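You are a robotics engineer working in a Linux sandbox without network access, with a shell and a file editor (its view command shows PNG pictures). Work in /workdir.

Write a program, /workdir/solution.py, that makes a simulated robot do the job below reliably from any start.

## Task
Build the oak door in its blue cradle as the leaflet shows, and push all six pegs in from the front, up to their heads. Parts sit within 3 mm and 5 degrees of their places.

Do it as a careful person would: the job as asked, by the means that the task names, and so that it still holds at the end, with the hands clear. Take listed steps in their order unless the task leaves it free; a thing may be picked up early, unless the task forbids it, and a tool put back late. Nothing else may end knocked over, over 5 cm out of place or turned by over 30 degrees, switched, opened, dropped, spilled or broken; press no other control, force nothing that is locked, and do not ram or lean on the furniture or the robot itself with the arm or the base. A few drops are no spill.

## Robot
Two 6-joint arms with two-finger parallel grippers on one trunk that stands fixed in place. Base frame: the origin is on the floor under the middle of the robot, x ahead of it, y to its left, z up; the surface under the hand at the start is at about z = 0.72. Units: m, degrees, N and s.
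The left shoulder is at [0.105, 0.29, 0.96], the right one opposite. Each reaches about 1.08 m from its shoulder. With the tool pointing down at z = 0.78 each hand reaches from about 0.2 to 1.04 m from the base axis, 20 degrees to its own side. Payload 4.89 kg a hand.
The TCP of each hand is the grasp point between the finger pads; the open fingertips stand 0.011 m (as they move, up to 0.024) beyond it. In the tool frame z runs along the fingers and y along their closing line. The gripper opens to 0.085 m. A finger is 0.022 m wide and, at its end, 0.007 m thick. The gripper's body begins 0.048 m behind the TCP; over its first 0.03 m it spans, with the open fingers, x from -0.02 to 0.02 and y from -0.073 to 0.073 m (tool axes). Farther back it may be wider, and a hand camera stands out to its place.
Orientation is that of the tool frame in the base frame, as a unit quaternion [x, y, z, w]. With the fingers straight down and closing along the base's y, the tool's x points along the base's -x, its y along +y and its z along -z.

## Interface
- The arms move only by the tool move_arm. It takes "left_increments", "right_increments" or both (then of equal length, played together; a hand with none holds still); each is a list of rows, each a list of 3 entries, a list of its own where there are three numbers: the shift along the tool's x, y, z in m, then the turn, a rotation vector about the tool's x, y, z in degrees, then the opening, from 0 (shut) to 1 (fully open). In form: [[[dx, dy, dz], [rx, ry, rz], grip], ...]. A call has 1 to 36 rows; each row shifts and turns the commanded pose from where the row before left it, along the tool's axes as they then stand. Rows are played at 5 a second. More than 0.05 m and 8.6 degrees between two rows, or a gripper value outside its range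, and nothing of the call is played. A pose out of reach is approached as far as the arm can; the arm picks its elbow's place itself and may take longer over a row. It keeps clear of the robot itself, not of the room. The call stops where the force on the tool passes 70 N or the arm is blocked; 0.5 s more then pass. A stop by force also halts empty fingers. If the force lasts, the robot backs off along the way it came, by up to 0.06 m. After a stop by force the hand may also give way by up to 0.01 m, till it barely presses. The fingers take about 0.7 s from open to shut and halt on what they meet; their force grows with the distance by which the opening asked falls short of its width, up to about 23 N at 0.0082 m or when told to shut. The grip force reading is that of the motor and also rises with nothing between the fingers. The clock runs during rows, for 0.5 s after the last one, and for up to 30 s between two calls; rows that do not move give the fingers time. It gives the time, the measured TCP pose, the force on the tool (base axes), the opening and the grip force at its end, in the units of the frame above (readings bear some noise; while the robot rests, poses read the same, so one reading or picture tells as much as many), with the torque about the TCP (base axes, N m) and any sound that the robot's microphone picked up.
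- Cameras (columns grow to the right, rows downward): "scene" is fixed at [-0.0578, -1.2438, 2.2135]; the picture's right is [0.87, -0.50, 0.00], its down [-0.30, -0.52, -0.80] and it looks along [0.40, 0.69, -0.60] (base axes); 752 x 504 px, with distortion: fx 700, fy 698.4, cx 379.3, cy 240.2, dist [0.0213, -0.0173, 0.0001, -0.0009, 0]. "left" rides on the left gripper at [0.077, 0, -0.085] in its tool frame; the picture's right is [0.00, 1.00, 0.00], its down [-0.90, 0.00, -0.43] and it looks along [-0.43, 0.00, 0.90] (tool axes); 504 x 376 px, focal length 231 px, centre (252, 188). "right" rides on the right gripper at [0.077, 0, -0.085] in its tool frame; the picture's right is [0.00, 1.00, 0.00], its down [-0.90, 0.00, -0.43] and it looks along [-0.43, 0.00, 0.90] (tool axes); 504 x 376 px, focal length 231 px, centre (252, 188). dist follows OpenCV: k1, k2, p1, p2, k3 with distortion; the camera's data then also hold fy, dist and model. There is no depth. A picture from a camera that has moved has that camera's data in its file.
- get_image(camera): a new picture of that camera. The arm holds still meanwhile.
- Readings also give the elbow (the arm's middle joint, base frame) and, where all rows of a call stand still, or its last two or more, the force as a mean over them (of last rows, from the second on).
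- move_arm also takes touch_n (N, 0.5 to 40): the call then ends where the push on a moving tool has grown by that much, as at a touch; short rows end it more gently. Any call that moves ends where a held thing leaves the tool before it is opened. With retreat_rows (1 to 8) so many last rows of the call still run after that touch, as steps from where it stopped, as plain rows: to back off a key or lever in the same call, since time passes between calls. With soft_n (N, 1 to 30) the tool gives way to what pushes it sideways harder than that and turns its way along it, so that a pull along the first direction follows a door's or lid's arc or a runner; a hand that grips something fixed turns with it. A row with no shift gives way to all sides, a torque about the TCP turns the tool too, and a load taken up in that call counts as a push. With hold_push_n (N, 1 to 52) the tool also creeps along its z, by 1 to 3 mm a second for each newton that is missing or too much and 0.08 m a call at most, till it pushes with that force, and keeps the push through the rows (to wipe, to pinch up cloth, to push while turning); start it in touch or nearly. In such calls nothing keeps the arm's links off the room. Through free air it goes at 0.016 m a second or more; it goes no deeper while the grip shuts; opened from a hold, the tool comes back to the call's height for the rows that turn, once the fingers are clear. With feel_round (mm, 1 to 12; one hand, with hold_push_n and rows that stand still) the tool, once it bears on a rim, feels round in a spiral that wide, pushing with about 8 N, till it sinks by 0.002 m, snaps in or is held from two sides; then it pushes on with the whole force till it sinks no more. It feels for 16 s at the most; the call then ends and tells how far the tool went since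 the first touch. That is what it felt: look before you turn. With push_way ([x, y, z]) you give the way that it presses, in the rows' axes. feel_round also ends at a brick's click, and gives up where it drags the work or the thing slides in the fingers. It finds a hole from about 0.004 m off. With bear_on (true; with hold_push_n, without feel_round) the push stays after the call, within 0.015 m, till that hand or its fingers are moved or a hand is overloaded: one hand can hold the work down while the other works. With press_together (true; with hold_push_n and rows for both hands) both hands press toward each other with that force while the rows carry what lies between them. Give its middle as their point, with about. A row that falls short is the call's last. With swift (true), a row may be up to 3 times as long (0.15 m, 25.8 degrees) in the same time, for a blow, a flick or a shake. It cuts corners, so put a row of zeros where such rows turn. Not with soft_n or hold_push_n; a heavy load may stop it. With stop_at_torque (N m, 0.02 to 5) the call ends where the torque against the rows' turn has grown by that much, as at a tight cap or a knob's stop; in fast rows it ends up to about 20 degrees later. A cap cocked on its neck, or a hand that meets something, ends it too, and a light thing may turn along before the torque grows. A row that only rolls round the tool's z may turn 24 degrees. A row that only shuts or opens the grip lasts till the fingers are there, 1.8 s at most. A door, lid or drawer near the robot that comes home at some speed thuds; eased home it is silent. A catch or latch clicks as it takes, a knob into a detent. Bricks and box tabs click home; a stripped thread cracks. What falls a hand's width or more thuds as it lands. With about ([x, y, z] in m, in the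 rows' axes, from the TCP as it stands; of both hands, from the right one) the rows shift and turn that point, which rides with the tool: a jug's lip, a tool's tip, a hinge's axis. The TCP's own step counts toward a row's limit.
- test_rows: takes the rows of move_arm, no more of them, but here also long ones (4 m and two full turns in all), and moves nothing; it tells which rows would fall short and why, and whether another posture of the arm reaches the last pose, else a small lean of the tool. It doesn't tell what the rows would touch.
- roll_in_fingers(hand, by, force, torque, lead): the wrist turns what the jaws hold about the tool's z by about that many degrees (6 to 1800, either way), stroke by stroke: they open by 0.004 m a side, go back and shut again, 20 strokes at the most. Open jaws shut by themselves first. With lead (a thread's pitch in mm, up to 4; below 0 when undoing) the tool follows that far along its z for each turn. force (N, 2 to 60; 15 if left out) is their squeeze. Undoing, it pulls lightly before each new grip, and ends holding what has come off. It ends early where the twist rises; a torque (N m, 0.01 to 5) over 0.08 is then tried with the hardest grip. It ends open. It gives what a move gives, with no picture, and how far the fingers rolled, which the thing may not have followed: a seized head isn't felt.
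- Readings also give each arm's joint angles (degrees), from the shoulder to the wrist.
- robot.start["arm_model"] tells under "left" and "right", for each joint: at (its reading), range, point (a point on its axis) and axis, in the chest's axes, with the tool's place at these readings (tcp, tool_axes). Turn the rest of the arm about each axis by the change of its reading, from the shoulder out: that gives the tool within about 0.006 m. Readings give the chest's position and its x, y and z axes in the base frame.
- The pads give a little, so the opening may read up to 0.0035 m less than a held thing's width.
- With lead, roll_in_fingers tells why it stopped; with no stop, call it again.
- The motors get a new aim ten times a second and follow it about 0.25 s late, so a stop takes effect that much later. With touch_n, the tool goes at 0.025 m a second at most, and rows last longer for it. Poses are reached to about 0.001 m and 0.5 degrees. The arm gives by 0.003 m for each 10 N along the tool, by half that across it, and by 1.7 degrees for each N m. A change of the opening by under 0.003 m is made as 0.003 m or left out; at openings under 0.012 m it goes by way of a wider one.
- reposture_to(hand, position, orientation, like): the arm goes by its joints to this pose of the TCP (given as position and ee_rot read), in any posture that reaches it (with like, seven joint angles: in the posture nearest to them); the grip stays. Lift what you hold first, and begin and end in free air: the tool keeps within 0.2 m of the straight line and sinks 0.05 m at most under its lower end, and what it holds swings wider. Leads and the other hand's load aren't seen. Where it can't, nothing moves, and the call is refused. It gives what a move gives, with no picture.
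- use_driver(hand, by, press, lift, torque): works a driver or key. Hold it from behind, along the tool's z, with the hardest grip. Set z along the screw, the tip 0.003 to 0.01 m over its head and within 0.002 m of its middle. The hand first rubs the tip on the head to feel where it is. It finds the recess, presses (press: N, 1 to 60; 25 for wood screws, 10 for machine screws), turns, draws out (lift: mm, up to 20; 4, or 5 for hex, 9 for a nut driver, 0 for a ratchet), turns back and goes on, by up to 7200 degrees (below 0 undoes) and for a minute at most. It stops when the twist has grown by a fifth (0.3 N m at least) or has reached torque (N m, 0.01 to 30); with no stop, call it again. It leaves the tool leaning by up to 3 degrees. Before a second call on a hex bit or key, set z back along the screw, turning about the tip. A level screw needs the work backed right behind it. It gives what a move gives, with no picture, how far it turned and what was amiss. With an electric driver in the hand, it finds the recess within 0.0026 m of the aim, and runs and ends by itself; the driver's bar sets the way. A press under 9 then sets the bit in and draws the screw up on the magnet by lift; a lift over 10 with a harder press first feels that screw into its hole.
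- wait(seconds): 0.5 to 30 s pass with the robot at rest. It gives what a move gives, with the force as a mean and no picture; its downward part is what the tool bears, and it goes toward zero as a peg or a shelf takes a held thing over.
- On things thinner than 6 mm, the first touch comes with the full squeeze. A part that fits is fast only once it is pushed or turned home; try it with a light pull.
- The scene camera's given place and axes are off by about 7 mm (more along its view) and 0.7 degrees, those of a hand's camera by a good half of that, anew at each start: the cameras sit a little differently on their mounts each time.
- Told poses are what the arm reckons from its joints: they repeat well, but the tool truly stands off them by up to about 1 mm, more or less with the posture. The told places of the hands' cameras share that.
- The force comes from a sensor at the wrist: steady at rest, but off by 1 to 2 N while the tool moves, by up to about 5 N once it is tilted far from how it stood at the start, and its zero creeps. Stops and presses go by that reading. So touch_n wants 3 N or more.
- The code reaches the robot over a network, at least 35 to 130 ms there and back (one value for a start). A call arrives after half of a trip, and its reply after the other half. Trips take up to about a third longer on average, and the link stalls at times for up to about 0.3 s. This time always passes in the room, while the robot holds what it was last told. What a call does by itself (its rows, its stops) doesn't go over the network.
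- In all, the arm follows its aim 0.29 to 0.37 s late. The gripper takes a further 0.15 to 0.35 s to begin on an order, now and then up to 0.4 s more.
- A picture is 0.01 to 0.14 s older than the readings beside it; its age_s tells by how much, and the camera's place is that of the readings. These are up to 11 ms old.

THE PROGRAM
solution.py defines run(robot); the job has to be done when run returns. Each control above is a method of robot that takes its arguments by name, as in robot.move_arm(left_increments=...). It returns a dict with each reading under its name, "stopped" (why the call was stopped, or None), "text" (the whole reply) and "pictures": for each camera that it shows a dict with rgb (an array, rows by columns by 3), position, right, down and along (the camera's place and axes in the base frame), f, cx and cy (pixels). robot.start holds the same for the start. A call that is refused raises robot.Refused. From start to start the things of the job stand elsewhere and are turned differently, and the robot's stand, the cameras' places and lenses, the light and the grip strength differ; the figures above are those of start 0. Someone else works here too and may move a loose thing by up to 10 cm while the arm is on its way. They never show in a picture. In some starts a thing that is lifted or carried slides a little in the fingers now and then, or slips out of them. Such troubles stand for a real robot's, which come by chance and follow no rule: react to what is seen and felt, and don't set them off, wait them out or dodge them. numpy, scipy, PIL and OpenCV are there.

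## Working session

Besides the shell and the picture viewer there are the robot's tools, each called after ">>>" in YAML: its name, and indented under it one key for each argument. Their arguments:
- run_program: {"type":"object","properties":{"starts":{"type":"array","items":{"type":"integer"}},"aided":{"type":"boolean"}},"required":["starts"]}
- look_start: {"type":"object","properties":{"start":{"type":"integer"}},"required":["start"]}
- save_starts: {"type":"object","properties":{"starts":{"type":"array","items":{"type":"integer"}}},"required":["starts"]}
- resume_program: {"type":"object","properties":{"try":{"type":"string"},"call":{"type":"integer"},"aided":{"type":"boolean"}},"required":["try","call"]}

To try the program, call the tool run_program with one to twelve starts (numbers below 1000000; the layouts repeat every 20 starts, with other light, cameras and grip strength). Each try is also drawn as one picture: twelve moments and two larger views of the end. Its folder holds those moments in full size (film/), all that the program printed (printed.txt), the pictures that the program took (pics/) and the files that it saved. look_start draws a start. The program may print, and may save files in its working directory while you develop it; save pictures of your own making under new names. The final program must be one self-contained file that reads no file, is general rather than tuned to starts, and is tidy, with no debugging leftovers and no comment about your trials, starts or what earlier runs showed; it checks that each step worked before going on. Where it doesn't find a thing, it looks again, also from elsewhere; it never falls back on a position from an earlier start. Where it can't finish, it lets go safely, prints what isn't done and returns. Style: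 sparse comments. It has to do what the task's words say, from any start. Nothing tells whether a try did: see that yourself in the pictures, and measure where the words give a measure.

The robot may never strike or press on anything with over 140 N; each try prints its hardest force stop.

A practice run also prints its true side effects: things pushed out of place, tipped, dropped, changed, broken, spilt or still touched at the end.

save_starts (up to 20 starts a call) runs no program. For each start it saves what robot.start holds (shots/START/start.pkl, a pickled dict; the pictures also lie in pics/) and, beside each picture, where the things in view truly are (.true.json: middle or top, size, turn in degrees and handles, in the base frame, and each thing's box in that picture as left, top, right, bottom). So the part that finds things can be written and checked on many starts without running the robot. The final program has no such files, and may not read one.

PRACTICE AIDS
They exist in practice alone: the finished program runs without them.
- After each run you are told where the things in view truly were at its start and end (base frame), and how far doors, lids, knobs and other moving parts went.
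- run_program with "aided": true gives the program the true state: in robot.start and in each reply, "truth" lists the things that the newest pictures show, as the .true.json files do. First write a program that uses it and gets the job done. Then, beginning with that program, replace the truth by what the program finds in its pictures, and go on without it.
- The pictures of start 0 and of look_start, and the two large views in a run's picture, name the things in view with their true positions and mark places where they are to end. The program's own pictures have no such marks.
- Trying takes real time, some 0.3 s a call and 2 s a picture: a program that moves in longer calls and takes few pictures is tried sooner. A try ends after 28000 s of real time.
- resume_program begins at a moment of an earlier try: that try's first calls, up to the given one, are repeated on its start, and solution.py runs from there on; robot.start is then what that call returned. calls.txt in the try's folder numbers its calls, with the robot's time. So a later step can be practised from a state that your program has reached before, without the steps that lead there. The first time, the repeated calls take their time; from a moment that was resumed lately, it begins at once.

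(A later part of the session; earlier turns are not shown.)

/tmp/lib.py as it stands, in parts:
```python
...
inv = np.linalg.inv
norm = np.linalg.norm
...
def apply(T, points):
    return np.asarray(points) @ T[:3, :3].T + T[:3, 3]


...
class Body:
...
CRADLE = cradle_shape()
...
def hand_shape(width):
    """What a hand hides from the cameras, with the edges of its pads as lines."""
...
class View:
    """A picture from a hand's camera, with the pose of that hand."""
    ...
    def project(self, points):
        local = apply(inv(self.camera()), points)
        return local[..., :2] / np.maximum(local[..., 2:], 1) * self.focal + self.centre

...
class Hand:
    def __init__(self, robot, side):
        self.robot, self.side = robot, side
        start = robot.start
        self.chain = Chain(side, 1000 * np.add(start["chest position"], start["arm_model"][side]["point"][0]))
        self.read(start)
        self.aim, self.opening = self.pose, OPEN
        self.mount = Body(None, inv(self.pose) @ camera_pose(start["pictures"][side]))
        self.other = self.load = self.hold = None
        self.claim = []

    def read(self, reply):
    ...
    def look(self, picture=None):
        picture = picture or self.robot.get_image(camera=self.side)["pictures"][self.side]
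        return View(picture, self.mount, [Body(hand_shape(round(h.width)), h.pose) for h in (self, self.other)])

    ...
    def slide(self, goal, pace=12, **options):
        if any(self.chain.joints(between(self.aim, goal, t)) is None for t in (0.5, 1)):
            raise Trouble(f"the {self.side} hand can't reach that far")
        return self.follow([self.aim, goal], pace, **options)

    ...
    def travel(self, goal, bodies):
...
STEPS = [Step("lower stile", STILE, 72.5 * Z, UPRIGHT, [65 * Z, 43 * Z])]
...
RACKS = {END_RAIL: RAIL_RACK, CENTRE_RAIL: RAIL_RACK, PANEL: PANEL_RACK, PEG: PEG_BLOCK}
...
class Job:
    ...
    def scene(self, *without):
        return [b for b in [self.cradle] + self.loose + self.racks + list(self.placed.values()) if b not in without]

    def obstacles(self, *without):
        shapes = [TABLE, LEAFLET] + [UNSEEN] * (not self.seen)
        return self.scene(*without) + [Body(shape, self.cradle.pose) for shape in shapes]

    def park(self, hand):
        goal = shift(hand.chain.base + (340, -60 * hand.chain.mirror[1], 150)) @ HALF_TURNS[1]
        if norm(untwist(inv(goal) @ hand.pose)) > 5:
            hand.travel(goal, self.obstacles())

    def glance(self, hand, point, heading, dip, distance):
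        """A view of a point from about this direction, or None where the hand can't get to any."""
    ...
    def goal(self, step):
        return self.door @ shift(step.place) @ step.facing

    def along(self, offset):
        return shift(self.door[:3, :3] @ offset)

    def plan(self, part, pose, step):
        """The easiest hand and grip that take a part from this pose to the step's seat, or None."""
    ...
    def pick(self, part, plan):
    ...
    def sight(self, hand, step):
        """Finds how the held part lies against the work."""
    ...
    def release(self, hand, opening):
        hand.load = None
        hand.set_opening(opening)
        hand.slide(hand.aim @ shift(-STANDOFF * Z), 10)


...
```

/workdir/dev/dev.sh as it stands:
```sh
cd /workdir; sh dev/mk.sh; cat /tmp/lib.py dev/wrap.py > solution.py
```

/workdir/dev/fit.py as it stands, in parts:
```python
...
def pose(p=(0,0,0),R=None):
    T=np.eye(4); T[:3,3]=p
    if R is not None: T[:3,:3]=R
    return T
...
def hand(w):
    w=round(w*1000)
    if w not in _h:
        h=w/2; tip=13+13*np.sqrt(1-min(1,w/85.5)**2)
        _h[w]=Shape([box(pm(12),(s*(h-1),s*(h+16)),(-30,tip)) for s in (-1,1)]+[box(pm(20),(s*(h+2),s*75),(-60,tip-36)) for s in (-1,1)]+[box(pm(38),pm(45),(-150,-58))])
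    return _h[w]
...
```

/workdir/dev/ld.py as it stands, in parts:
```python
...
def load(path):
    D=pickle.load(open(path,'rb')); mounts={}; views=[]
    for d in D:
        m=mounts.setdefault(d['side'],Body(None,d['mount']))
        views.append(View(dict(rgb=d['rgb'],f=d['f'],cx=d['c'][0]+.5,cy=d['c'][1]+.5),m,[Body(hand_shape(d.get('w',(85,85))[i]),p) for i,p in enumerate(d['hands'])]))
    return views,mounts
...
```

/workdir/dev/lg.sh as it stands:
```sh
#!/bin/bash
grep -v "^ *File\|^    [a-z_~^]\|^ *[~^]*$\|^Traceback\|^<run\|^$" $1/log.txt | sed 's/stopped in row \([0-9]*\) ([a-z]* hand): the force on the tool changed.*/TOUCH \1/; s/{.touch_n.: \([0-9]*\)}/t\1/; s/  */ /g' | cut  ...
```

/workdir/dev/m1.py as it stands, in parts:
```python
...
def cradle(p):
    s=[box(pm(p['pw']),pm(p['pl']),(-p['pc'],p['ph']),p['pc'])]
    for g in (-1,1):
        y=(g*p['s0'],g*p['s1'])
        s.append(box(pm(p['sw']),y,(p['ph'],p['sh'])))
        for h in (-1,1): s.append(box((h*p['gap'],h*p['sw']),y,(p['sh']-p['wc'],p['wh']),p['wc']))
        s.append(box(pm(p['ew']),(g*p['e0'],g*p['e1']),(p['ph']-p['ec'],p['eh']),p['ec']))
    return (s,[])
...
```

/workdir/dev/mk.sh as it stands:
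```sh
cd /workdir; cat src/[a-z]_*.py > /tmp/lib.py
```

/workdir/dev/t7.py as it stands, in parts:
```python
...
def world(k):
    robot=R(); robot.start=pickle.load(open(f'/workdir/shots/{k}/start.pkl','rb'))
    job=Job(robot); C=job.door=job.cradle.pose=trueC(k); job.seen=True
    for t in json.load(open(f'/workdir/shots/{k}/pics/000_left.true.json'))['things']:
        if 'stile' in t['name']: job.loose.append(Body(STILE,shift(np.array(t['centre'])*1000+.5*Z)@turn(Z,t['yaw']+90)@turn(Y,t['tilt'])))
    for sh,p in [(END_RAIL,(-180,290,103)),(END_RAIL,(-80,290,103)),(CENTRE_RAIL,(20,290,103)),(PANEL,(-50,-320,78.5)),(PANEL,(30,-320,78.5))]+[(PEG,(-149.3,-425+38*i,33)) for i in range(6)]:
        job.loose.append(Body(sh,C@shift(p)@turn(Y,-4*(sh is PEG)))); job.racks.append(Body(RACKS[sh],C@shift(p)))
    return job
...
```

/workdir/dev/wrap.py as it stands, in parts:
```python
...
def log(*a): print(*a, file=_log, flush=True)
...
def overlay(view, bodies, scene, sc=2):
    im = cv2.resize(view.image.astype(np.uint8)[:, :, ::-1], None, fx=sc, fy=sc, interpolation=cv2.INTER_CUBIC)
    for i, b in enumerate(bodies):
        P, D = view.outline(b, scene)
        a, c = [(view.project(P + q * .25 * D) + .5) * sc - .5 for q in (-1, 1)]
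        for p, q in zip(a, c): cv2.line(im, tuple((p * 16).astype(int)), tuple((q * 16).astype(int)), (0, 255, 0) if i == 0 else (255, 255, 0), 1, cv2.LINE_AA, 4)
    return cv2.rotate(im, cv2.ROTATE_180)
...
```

View /workdir/runs/009_start4/film.png

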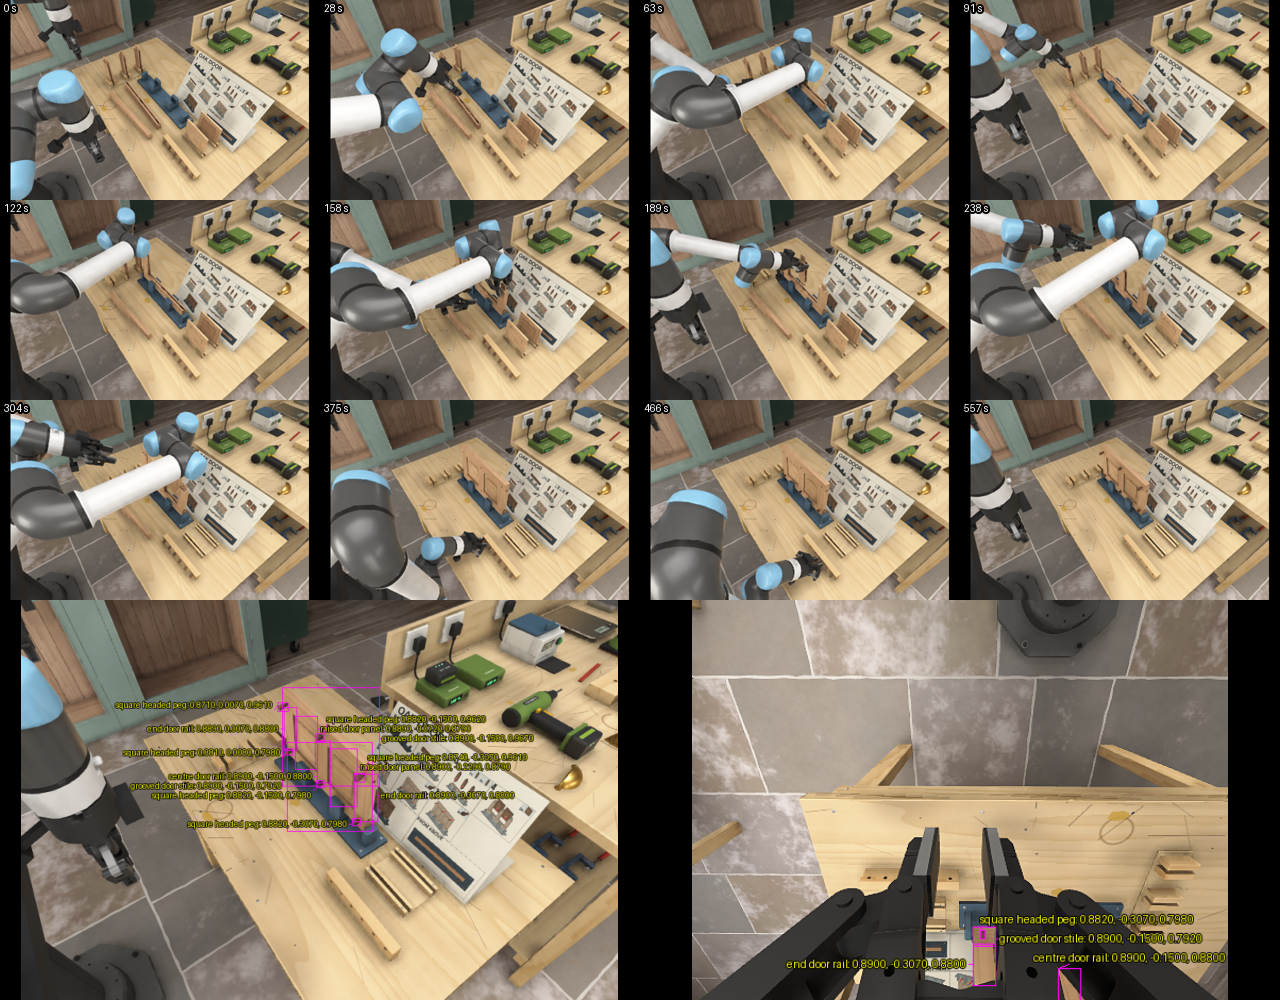

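View /workdir/runs/009_start4/fit026_0.jpg

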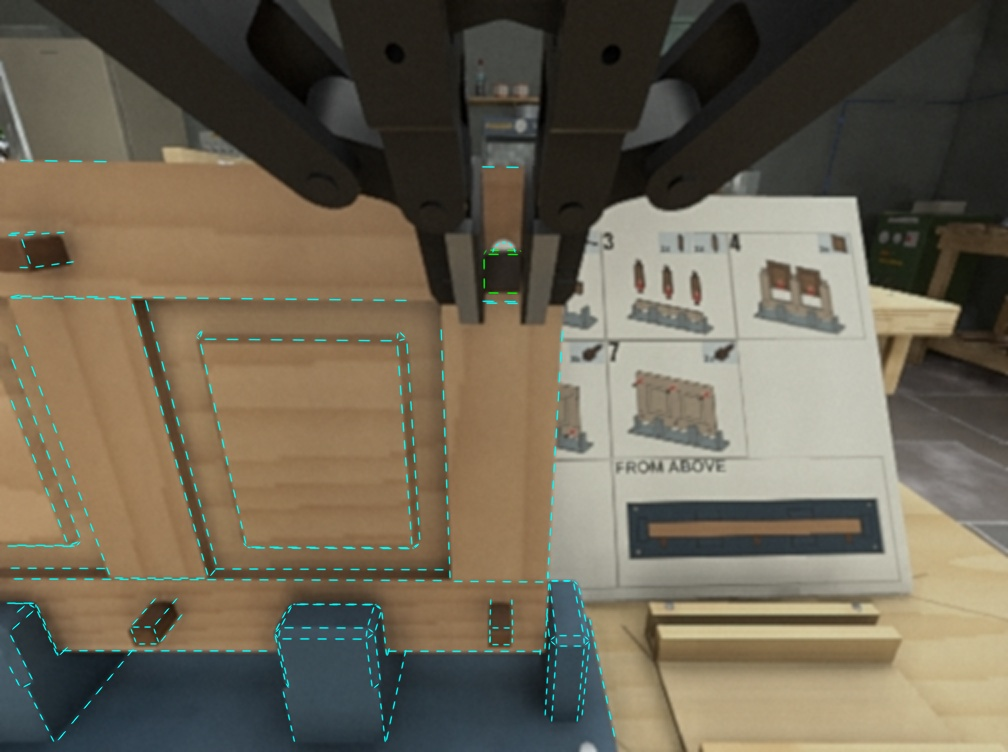

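```bash
cd /workdir && cat > dev/mkx.py <<'E'
import sys,pickle,base64,numpy as np
# mkx.py RUN FIT script : solution.py = lib + logger + state + script
run,fit,script=sys.argv[1:4]
d=pickle.load(open(f'runs/{run}/fit{int(fit):03d}.pkl','rb'))
import glob
mounts={}
for f in sorted(glob.glob(f'runs/{run}/fit*.pkl'))[:4]+[f'runs/{run}/fit{int(fit):03d}.pkl']:
    for v in pickle.load(open(f,'rb'))['views']: mounts[v['side']]=v['mount'].tolist()
k=int(run.split('start')[1])%20
s=pickle.load(open(f'shots/{k}/start.pkl','rb'))
st=dict(bodies=[(n,p.tolist()) for n,p in d['bodies']],mounts=mounts,arm_model=s['arm_model'],chest=list(map(float,s['chest position'])))
src=open('/tmp/lib.py').read()+'\n_ST='+repr(st)+'\n'+open(script).read()+open('dev/wrap.py').read()
open('solution.py','w').write(src)
E
cat > dev/x_peg.py <<'E'

def restore(robot):
    st=dict(robot.wait(seconds=0.5)); st['arm_model']=_ST['arm_model']; st['chest position']=_ST['chest']
    st['pictures']={s:dict(position=[0,0,0],right=X,down=Y,along=Z) for s in ('left','right')}
    robot.start=st; job=Job(robot); job.seen=True
    for i,h in enumerate(job.hands): h.mount.pose=np.array(_ST['mounts'][i]); h.opening=h.width
    B=[Body(globals()[n],np.array(p)) for n,p in _ST['bodies']]
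    job.cradle=[b for b in B if b.shape is CRADLE][0]; job.door=job.cradle.pose
    for b in B:
        if b.shape in RACKS.values(): job.racks.append(b)
        elif b is not job.cradle:
            s=[s for s in STEPS if s.shape is b.shape and norm((job.goal(s)-b.pose)[:3,3])<15]
            if s: job.placed[s[0].name]=b
            else: job.loose.append(b)
    return job
def run(robot):
    job=restore(robot); L,R=job.hands
    for n,step in enumerate(STEPS[-3:]):
        part=max(job.loose,key=lambda p:p.pose[1,3]); plan=job.plan(part,part.pose,step); hand=plan.hand
        log('==',step.name)
        job.pick(part,plan)
        hand.travel(job.along(step.way[0]) @ job.goal(step) @ inv(hand.hold), job.obstacles())
        hand.slide(job.along(-34*X) @ job.goal(step) @ inv(hand.hold), 6)
        job.sight(hand,step)
        if n==0:
            tip=apply(part.pose,[10,0,0])
            for way in ((-80,10,130),(-75,35,130)):
                v=job.glance(L,tip,*way)
                if v: fit([v],{part:(1,1)},job.scene(),[job.cradle]+list(job.placed.values()))
        seat=job.goal(step)@inv(hand.hold)
        for x in (-30,-24,-20,-16,-12,-8,-4,0,3,6,9,12,15,18,21):
            st=hand.slide(job.along(x*X)@seat,2.5,touch_n=12)
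            r=robot.wait(seconds=0.5); hand.read(r); log('      x',x,'F',hand.force, 'T',r['right_wrist_torque'])
            if n==0 and x in (-8,0,6,12,18):
                v=L.look(); cv2.imwrite('push%d.jpg'%(x+8),overlay(v,[job.placed['upper stile']],[]))
            if st or norm(hand.force)>12: break
        job.release(hand,22); part.pose=job.goal(step); job.loose.remove(part); job.placed[step.name]=part
        if n==0: cv2.imwrite('push_after.jpg',overlay(L.look(),[job.placed['upper stile'],part],[])); job.park(L)
    job.park(R)
E
sh dev/mk.sh; python3 dev/mkx.py 009_start4 21 dev/x_peg.py; sed -n '186,190p' runs/009_start4/calls.txt | cut -c1-150
```

```text
186 456.6 s move_arm
187 458.7 s move_arm
188 460.4 s move_arm
189 462.9 s move_arm
190 463.0 s get_image
```

>>> resume_program:
  try: "009_start4"
  call: 187

```text
start 4: the program ran to its end; ended at 624 s after 98 calls; force stops 0; side effects: door peg on the floor; picture: runs/011_start4/film.png
truly, at the start (base frame, m): grooved door stile middle [0.767, -0.119, 0.742], turned -91.0 degrees; grooved door stile middle [0.677, -0.142, 0.742], turned -85.0 degrees; end door rail middle [0.71, 0.14, 0.823], turned -90.0 degrees; centre door rail middle [0.91, 0.14, 0.823], turned -90.0 degrees; end door rail middle [0.81, 0.14, 0.823], turned -90.0 degrees; raised door panel middle [0.84, -0.47, 0.798], turned -90.0 degrees; raised door panel middle [0.92, -0.47, 0.798], turned -90.0 degrees; square headed peg middle [0.741, -0.385, 0.753], turned -90.0 degrees; square headed peg middle [0.741, -0.423, 0.753], turned -90.0 degrees; square headed peg middle [0.741, -0.461, 0.753], turned -90.0 degrees; square headed peg middle [0.741, -0.499, 0.753], turned -90.0 degrees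; square headed peg middle [0.741, -0.537, 0.753], turned -90.0 degrees; square headed peg middle [0.741, -0.575, 0.753], turned -90.0 degrees
truly, at the end (base frame, m): grooved door stile middle [0.89, -0.15, 0.792], turned -90.0 degrees; grooved door stile middle [0.889, -0.149, 0.967], turned -90.0 degrees; end door rail middle [0.889, 0.008, 0.88], turned -90.0 degrees; centre door rail middle [0.889, -0.15, 0.88], turned -90.0 degrees; end door rail middle [0.889, -0.307, 0.88], turned 90.0 degrees; raised door panel middle [0.89, -0.072, 0.879], turned -90.0 degrees; raised door panel middle [0.89, -0.229, 0.879], turned -90.0 degrees; square headed peg middle [0.881, 0.008, 0.798], turned -90.0 degrees; square headed peg middle [0.881, -0.149, 0.798], turned -91.0 degrees; square headed peg middle [0.882, -0.307, 0.798], turned -89.0 degrees; square headed peg middle [0.809, 0.101, 0.73], turned 178.0 degrees; square headed peg middle [0.882, -0.149, 0.962], turned -91.0 degrees
```

```bash
cd /workdir && bash dev/lg.sh runs/011_start4 | cut -c1-150; ls runs/011_start4
```

```text
== upper left peg
 #2 t462 r n4 at [ -69. -157.3 169. ] err [-0.1 -0.4 0.6] 0.1° F [-1.3 -0.9 -0.6] w22.3 
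 #3 t464 r n9 at [-213.7 -349.9 70.6] err [-0.4 -0.4 0.5] 0.2° F [-1.6 -0.2 -0.6] w22.3 
 fit001 peg [-149.3 -349.2 33.2 0.2 -4. 0.2] moved [-0. -0.1 0. -0. -0. 0. ] sup [[0.61, 7.48]]
 #5 t467 r n12 at [-179.3 -350. 40.4] err [ 0.1 -0.6 -0.1] 0.1° F [-1.8 -0.8 -0.2] w22.3 t8 
 #6 t469 r n4 at [-179.4 -349.7 40.4] err [-0. -0.3 -0.1] 0.2° F [-2.1 0.9 -0.1] w10.4 
 #7 t472 r n9 at [-218.8 -349.9 40.4] err [ 0.6 -0.6 -0.1] 0.1° F [-1. -0.3 -0.7] w10.4 
 #8 t474 r n5 at [-219.4 -350.9 90.1] err [-0.8 -1.1 -0.3] 0.1° F [-1.4 -0.9 -0.9] w10.4 
 #9 t480 r n25 at [-140.7 127.1 301. ] err [-0.7 -0.2 -0.2] 0.2° F [-1.5 -0.5 -0.9] w10.4 
 #10 t482 r n6 at [-88.9 155.9 250.8] err [-0.9 -1.3 -0.4] 0.3° F [-1.4 -0.8 -0.2] w10.4 
 #11 t483 r n5 at [-72.8 157. 251.3] err [-0.8 -0.2 0.1] 0.3° F [-1.6 -0.9 -0.2] w10.4 
 fit002 peg [-42.9 157.6 244.1 0. 2.1 0. ] moved [ 0.3 0.3 1.9 -0.1 2.3 -0. ] sup [[0.72, 6.53]]
 views moved [-0.07 0.21 -0.27 -0.03 -0.04 -0. ]
 #13 t488 l n20 at [-21.1 295.2 334.9] err [ 0.2 -0.1 1. ] 0.3° F [-0.5 -4. -3.3] w61.2 
 fit003 peg [-43.3 157.7 244.3 -0. 2.1 0. ] moved [-0.3 0. 0.2 -0. 0.1 0. ] sup [[0.4, 7.94]]
 views moved [-0.02 -0.05 0.09 -0.05 -0.01 -0.01]
 #15 t491 l n7 at [-68.6 289.7 418.5] err [-0.1 0.6 0.2] 0.4° F [-0.2 -1.9 -1.8] w61.2 
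 fit004 peg [-43.2 158. 243.8 -0.1 2.2 0.1] moved [ 0. 0.4 -0.5 -0. 0.1 0.1] sup [[0.41, 6.13]]
 views moved [-0.25 -0.02 0.09 0.03 0.02 -0.02]
 #17 t492 r n4 at [-68.7 157.2 247.8] err [-0.1 0.3 -0.4] 0.2° F [-1.7 -0.5 0. ] w10.4 t12 
 x -30 F [-1.2 -0.3 0.1] T [0.0, -0.06, 0.05]
 #19 t495 r n5 at [-63.1 156.8 248.2] err [-0.5 -0.1 -0.1] 0.2° F [-2. -0.8 -0.4] w10.4 t12 
 x -24 F [-2.2 -0.6 -0.6] T [0.02, -0.23, 0.09]
 #21 t498 r n4 at [-59.4 156.8 248.4] err [-0.8 -0.1 0.1] 0.2° F [-2. -0.9 -0.4] w10.4 t12 
 x -20 F [-2.1 -1. -0.3] T [0.05, -0.15, 0.1]
 #23 t500 r n4 at [-55.2 156.7 248.5] err [-0.6 -0.2 0.2] 0.2° F [-3.2 -0.1 -0.7] w10.4 t12 
 x -16 F [-2.5 -0.2 -0.8] T [0.0, -0.21, 0.05]
 #25 t503 r n4 at [-51.7 156.8 248.6] err [-1.1 -0.1 0.3] 0.3° F [-4.2 0. -0.2] w10.4 t12 
 x -12 F [-4.3 0.3 -0.2] T [0.0, -0.15, 0.07]
 #27 t505 r n4 at [-50. 156.9 249.3] err [-3.4 0. 1. ] 0.1° F [-11.4 -1.5 -0.3] w10.4 t12 
 x -8 F [-10.8 -1. -0.6] T [-0.01, -0.13, 0.04]
 #30 t508 r n4 at [-48.3 157.3 249.6] err [-5.7 0.4 1.3] 0.2° F [-18.7 -2. 0.4] w10.4 t12 
 x -4 F [-18.3 -1.7 0.6] T [-0.01, -0.02, 0.03]
 #32 t512 r n4 at [-51.3 157.1 249.7] err [-8.7 0.2 1.4] 0.2° F [-1. -0.9 -0.4] w22.3 heard: thud
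 #33 t514 r n7 at [-75.7 156.2 279.5] err [-0. -0.5 0.8] 0.2° F [-1.2 -0.3 -0.3] w22.3 
 #35 t518 l n15 at [-490.2 510.8 390.5] err [0.1 0.5 0. ] 0.3° F [ 0.4 -1.1 0. ] w61.2 
== upper centre peg
 #36 t520 r n4 at [-128.2 126.1 329.1] err [-0.3 -0.5 0.4] 0.1° F [-1.6 -0.1 -1.2] w22.3 
 #37 t524 r n18 at [-213. -387.9 70.8] err [ 0.3 -0.5 0.8] 0.3° F [-1. -0.4 -0.2] w22.3 
 fit005 peg [-149.3 -387.2 33.4 0. -4. 0.3] moved [-0. -0. 0.2 -0. 0. 0. ] sup [[0.65, 8.0]]
 #39 t527 r n11 at [-179.4 -387.5 41.7] err [-0. -0.2 1. ] 0.3° F [-1.6 -0.4 -0.5] w22.3 t8 
 #40 t529 r n4 at [-179.4 -387.5 41.7] err [-0. -0.2 1. ] 0.3° F [-1.5 -0.5 -0.9] w10.4 
 #41 t532 r n9 at [-219.8 -387.8 41.2] err [-0.4 -0.5 0.5] 0.3° F [-1. -0.3 -0.7] w10.4 
 #42 t534 r n5 at [-220.1 -388.8 91.2] err [-0.1 -1. 0.5] 0.1° F [-1.5 -0.4 -0.5] w10.4 
 #43 t539 r n21 at [-88.6 -0.9 253.3] err [-0.6 -0.7 1. ] 0.4° F [-1.3 -0.6 -0.4] w10.4 
 #44 t540 r n5 at [-71.9 -0.4 252.7] err [ 0.1 -0.3 0.4] 0.4° F [-1.9 -0.4 -0.6] w10.4 
 fit006 peg [-42.9 -1. 243.7 0.1 0.3 -0.3] moved [-0.5 -0.6 1.3 -0. 0.4 0.1] sup [[0.41, 3.77]]
 views moved [ 0.95 0.07 0.16 -0.15 0.06 0.04]
 #46 t542 r n4 at [-67.8 0.3 251. ] err [-0.2 -0.2 0.1] 0.3° F [-1.6 -0.5 -0.4] w10.4 t12 
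 x -30 F [-1.9 -0.4 0.1] T [0.0, -0.15, 0.07]
 #48 t545 r n5 at [-62.1 -0. 251.2] err [-0.5 -0.5 0.3] 0.3° F [-2. -0.1 -0.1] w10.4 t12 
 x -24 F [-1.7 -0.4 -0.5] T [0.01, -0.19, 0.07]
 #50 t548 r n4 at [-58.6 0.4 251.8] err [-1. -0.1 0.9] 0.3° F [-1.8 -0.6 0.5] w10.4 t12 
 x -20 F [-1.6 -0.3 0.6] T [0.0, -0.2, 0.03]
 #52 t550 r n4 at [-54.1 0.1 251.9] err [-0.5 -0.4 1. ] 0.4° F [-2.5 -1. 1.9] w10.4 t12 
 x -16 F [-2.2 -0.8 2. ] T [0.0, -0.3, 0.06]
 #54 t553 r n4 at [-50.4 0.1 252.3] err [-0.8 -0.4 1.4] 0.5° F [-2.3 -1. 3.1] w10.4 t12 
 x -12 F [-2.5 -1.1 2.8] T [0.09, -0.37, 0.16]
 #56 t555 r n4 at [-47.1 0.1 252.6] err [-1.5 -0.4 1.7] 0.3° F [-4. 0. 2.4] w10.4 t12 
 x -8 F [-3.6 -0.2 2.2] T [0.0, -0.35, 0.1]
 #58 t558 r n4 at [-42.7 0.1 253. ] err [-1.1 -0.4 2.1] 0.4° F [-2.7 0. 3.6] w10.4 t12 
 x -4 F [-2.3 0.1 3.6] T [0.02, -0.29, 0.1]
 #60 t560 r n4 at [-39.1 0.2 253.2] err [-1.5 -0.3 2.2] 0.5° F [-3. -0.2 3.8] w10.4 t12 
 x 0 F [-2.5 0. 3.7] T [0.02, -0.31, 0.09]
 #62 t563 r n4 at [-35.7 0.1 253. ] err [-1.1 -0.4 2. ] 0.4° F [-2.9 0.4 3.9] w10.4 t12 
 x 3 F [-2.6 0.4 3.6] T [0.03, -0.3, 0.11]
 #64 t565 r n4 at [-32.6 0.2 252.9] err [-1. -0.3 1.9] 0.3° F [-3. 0.7 4.2] w10.4 t12 
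 x 6 F [-2.9 0.7 4.3] T [0.0, -0.33, 0.08]
 #66 t568 r n4 at [-30. 0.1 253. ] err [-1.4 -0.4 2. ] 0.2° F [-2.9 0.5 2.8] w10.4 t12 
 x 9 F [-2.7 0.4 2.3] T [0.03, -0.28, 0.11]
 #68 t570 r n4 at [-27.8 -0. 252.9] err [-2.2 -0.5 1.9] 0.3° F [-6.7 0. 2.3] w10.4 t12 
 x 12 F [-6.4 -0.1 2.1] T [0.04, -0.21, 0.11]
 #70 t573 r n4 at [-26.8 0.2 253.3] err [-4.2 -0.3 2.3] 0.2° F [-12.3 -0.8 2.6] w10.4 t12 
 x 15 F [-12. -0.9 2.4] T [0.01, -0.14, 0.07]
 #72 t577 r n4 at [-28.2 -0. 253.2] err [-5.6 -0.5 2.2] 0.2° F [-2.3 -0.1 -0.7] w22.3 
 #73 t579 r n7 at [-55.1 0.2 283.3] err [-0.4 -0.4 0.9] 0.1° F [-1.2 -0.9 -0.4] w22.3 
== upper right peg
 #74 t581 r n4 at [-112.7 -19.5 333.9] err [-0.6 -0.3 0.8] 0.1° F [-1.4 0.1 -0.3] w22.3 
 #75 t584 r n15 at [-215.2 -425.9 70.6] err [-1.8 -0.7 0.5] 0.3° F [-1.3 -0.5 0.2] w22.3 
 fit007 peg [-149.4 -425. 33.5 -0. -4.1 0.2] moved [-0.1 -0. 0.1 -0. -0. 0. ] sup [[0.71, 7.13]]
 #77 t588 r n12 at [-179.9 -425.9 41. ] err [-0.4 -0.7 0.3] 0.3° F [-1.3 -0.4 -0.1] w22.3 t8 
 #78 t589 r n4 at [-179.9 -425.7 41. ] err [-0.4 -0.5 0.3] 0.3° F [-1.9 0.9 -0.4] w10.4 
 #79 t592 r n9 at [-219.4 -425.7 40.8] err [ 0.1 -0.6 0.1] 0.4° F [-1.1 -0.6 -0.1] w10.4 
 #80 t594 r n5 at [-220.5 -426.1 90.8] err [-1. -0.7 -0.3] 0.0° F [-1.2 -0.6 -0.2] w10.4 
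 #81 t598 r n16 at [ -88.4 -158.9 251.9] err [-0.1 -0.9 0.2] 0.3° F [-1.4 -0.7 -0.5] w10.4 
 #82 t600 r n5 at [ -71.5 -158.9 251.5] err [ 0.8 -0.9 -0.2] 0.3° F [-1.8 -0.9 0.1] w10.4 
 fit008 peg [ -42.4 -158.3 243.3 0.2 -0.4 -0.3] moved [-0.7 0.2 1.4 0.1 -0.2 -0. ] sup [[0.62, 5.54]]
 views moved [ 0.31 0.38 -0.01 0.05 -0.02 -0.02]
 #84 t601 r n4 at [ -67.6 -158.9 250.6] err [-0. -0.7 0.2] 0.4° F [-1.7 0.1 -0.3] w10.4 t12 
 x -30 F [-2.1 -0.2 0. ] T [-0.01, -0.19, 0.03]
 #86 t604 r n5 at [ -61.2 -158.9 250.5] err [ 0.4 -0.7 0.1] 0.4° F [-1.4 -0.2 0.1] w10.4 t12 
 x -24 F [-1.6 -0.3 -0.2] T [-0.01, -0.14, 0.05]
 #88 t607 r n4 at [ -57.8 -159.2 250.7] err [-0.2 -1. 0.3] 0.4° F [-1.9 0.3 0.1] w10.4 t12 
 x -20 F [-1.8 0.3 -0.2] T [-0.01, -0.14, 0.06]
 #90 t609 r n4 at [ -53.4 -159. 250.5] err [ 0.2 -0.8 0.1] 0.5° F [-1.9 -0.3 -0.5] w10.4 t12 
 x -16 F [-1.6 -0.6 -0.4] T [0.03, -0.1, 0.09]
 #92 t612 r n4 at [ -50.4 -158.8 250.6] err [-0.8 -0.6 0.2] 0.4° F [-6.1 0. 0.9] w10.4 t12 
 x -12 F [-6. -0.1 0.6] T [0.0, -0.16, 0.07]
 #94 t614 r n4 at [ -48.8 -159.1 250.9] err [-3.2 -0.9 0.5] 0.7° F [-14.1 -1. 1. ] w10.4 t12 
 x -8 F [-14. -0.7 0.9] T [-0.01, -0.02, 0.02]
 #96 t618 r n4 at [ -51.1 -158.8 250.9] err [-5.5 -0.6 0.5] 0.7° F [-1.2 -0.2 0. ] w22.3 heard: thud, thud
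 #97 t621 r n7 at [ -77. -159. 282.2] err [ 0.2 -1. -0.2] 0.4° F [-1.1 -0.2 -0.3] w22.3 
 #98 t624 r n14 at [-490.1 -209.6 390.8] err [0.5 0.1 0.3] 0.3° F [ 0.1 0.8 -0.5] w22.3 
done real 390s
calls.txt
film
film.png
fit001.pkl
fit001_0.jpg
fit002.pkl
fit002_0.jpg
fit003.pkl
fit003_0.jpg
fit004.pkl
fit004_0.jpg
fit005.pkl
fit005_0.jpg
fit006.pkl
fit006_0.jpg
fit007.pkl
fit007_0.jpg
fit008.pkl
fit008_0.jpg
log.txt
pics
printed.txt
push0.jpg
push_after.jpg
solution.py
```

```bash
cd /workdir && cat > dev/x1.py <<'E'
exec(open('/workdir/dev/ld.py').read())
ims=[]
for n in (3,4,2,8):
    d=pickle.load(open(f'runs/011_start4/fit{n:03d}.pkl','rb')); v=d['views'][0]
    V=View(dict(rgb=v['rgb'],f=v['f'],cx=v['c'][0]+.5,cy=v['c'][1]+.5),Body(None,v['mount']),[Body(hand_shape(w),p) for w,p in zip(v['w'],v['hands'])])
    c=V.project(apply(d['bodies'][0][1],[12,0,0])).astype(int)
    im=v['rgb'][max(c[1]-40,0):c[1]+40,c[0]-55:c[0]+55,::-1]
    ims.append(cv2.rotate(cv2.resize(im,(660,480),interpolation=cv2.INTER_CUBIC),cv2.ROTATE_180))
cv2.imwrite('v/a.png',np.vstack([np.hstack(ims[:2]),np.hstack(ims[2:])]))
E
python3 dev/x1.py
```

```text
(no output)
```

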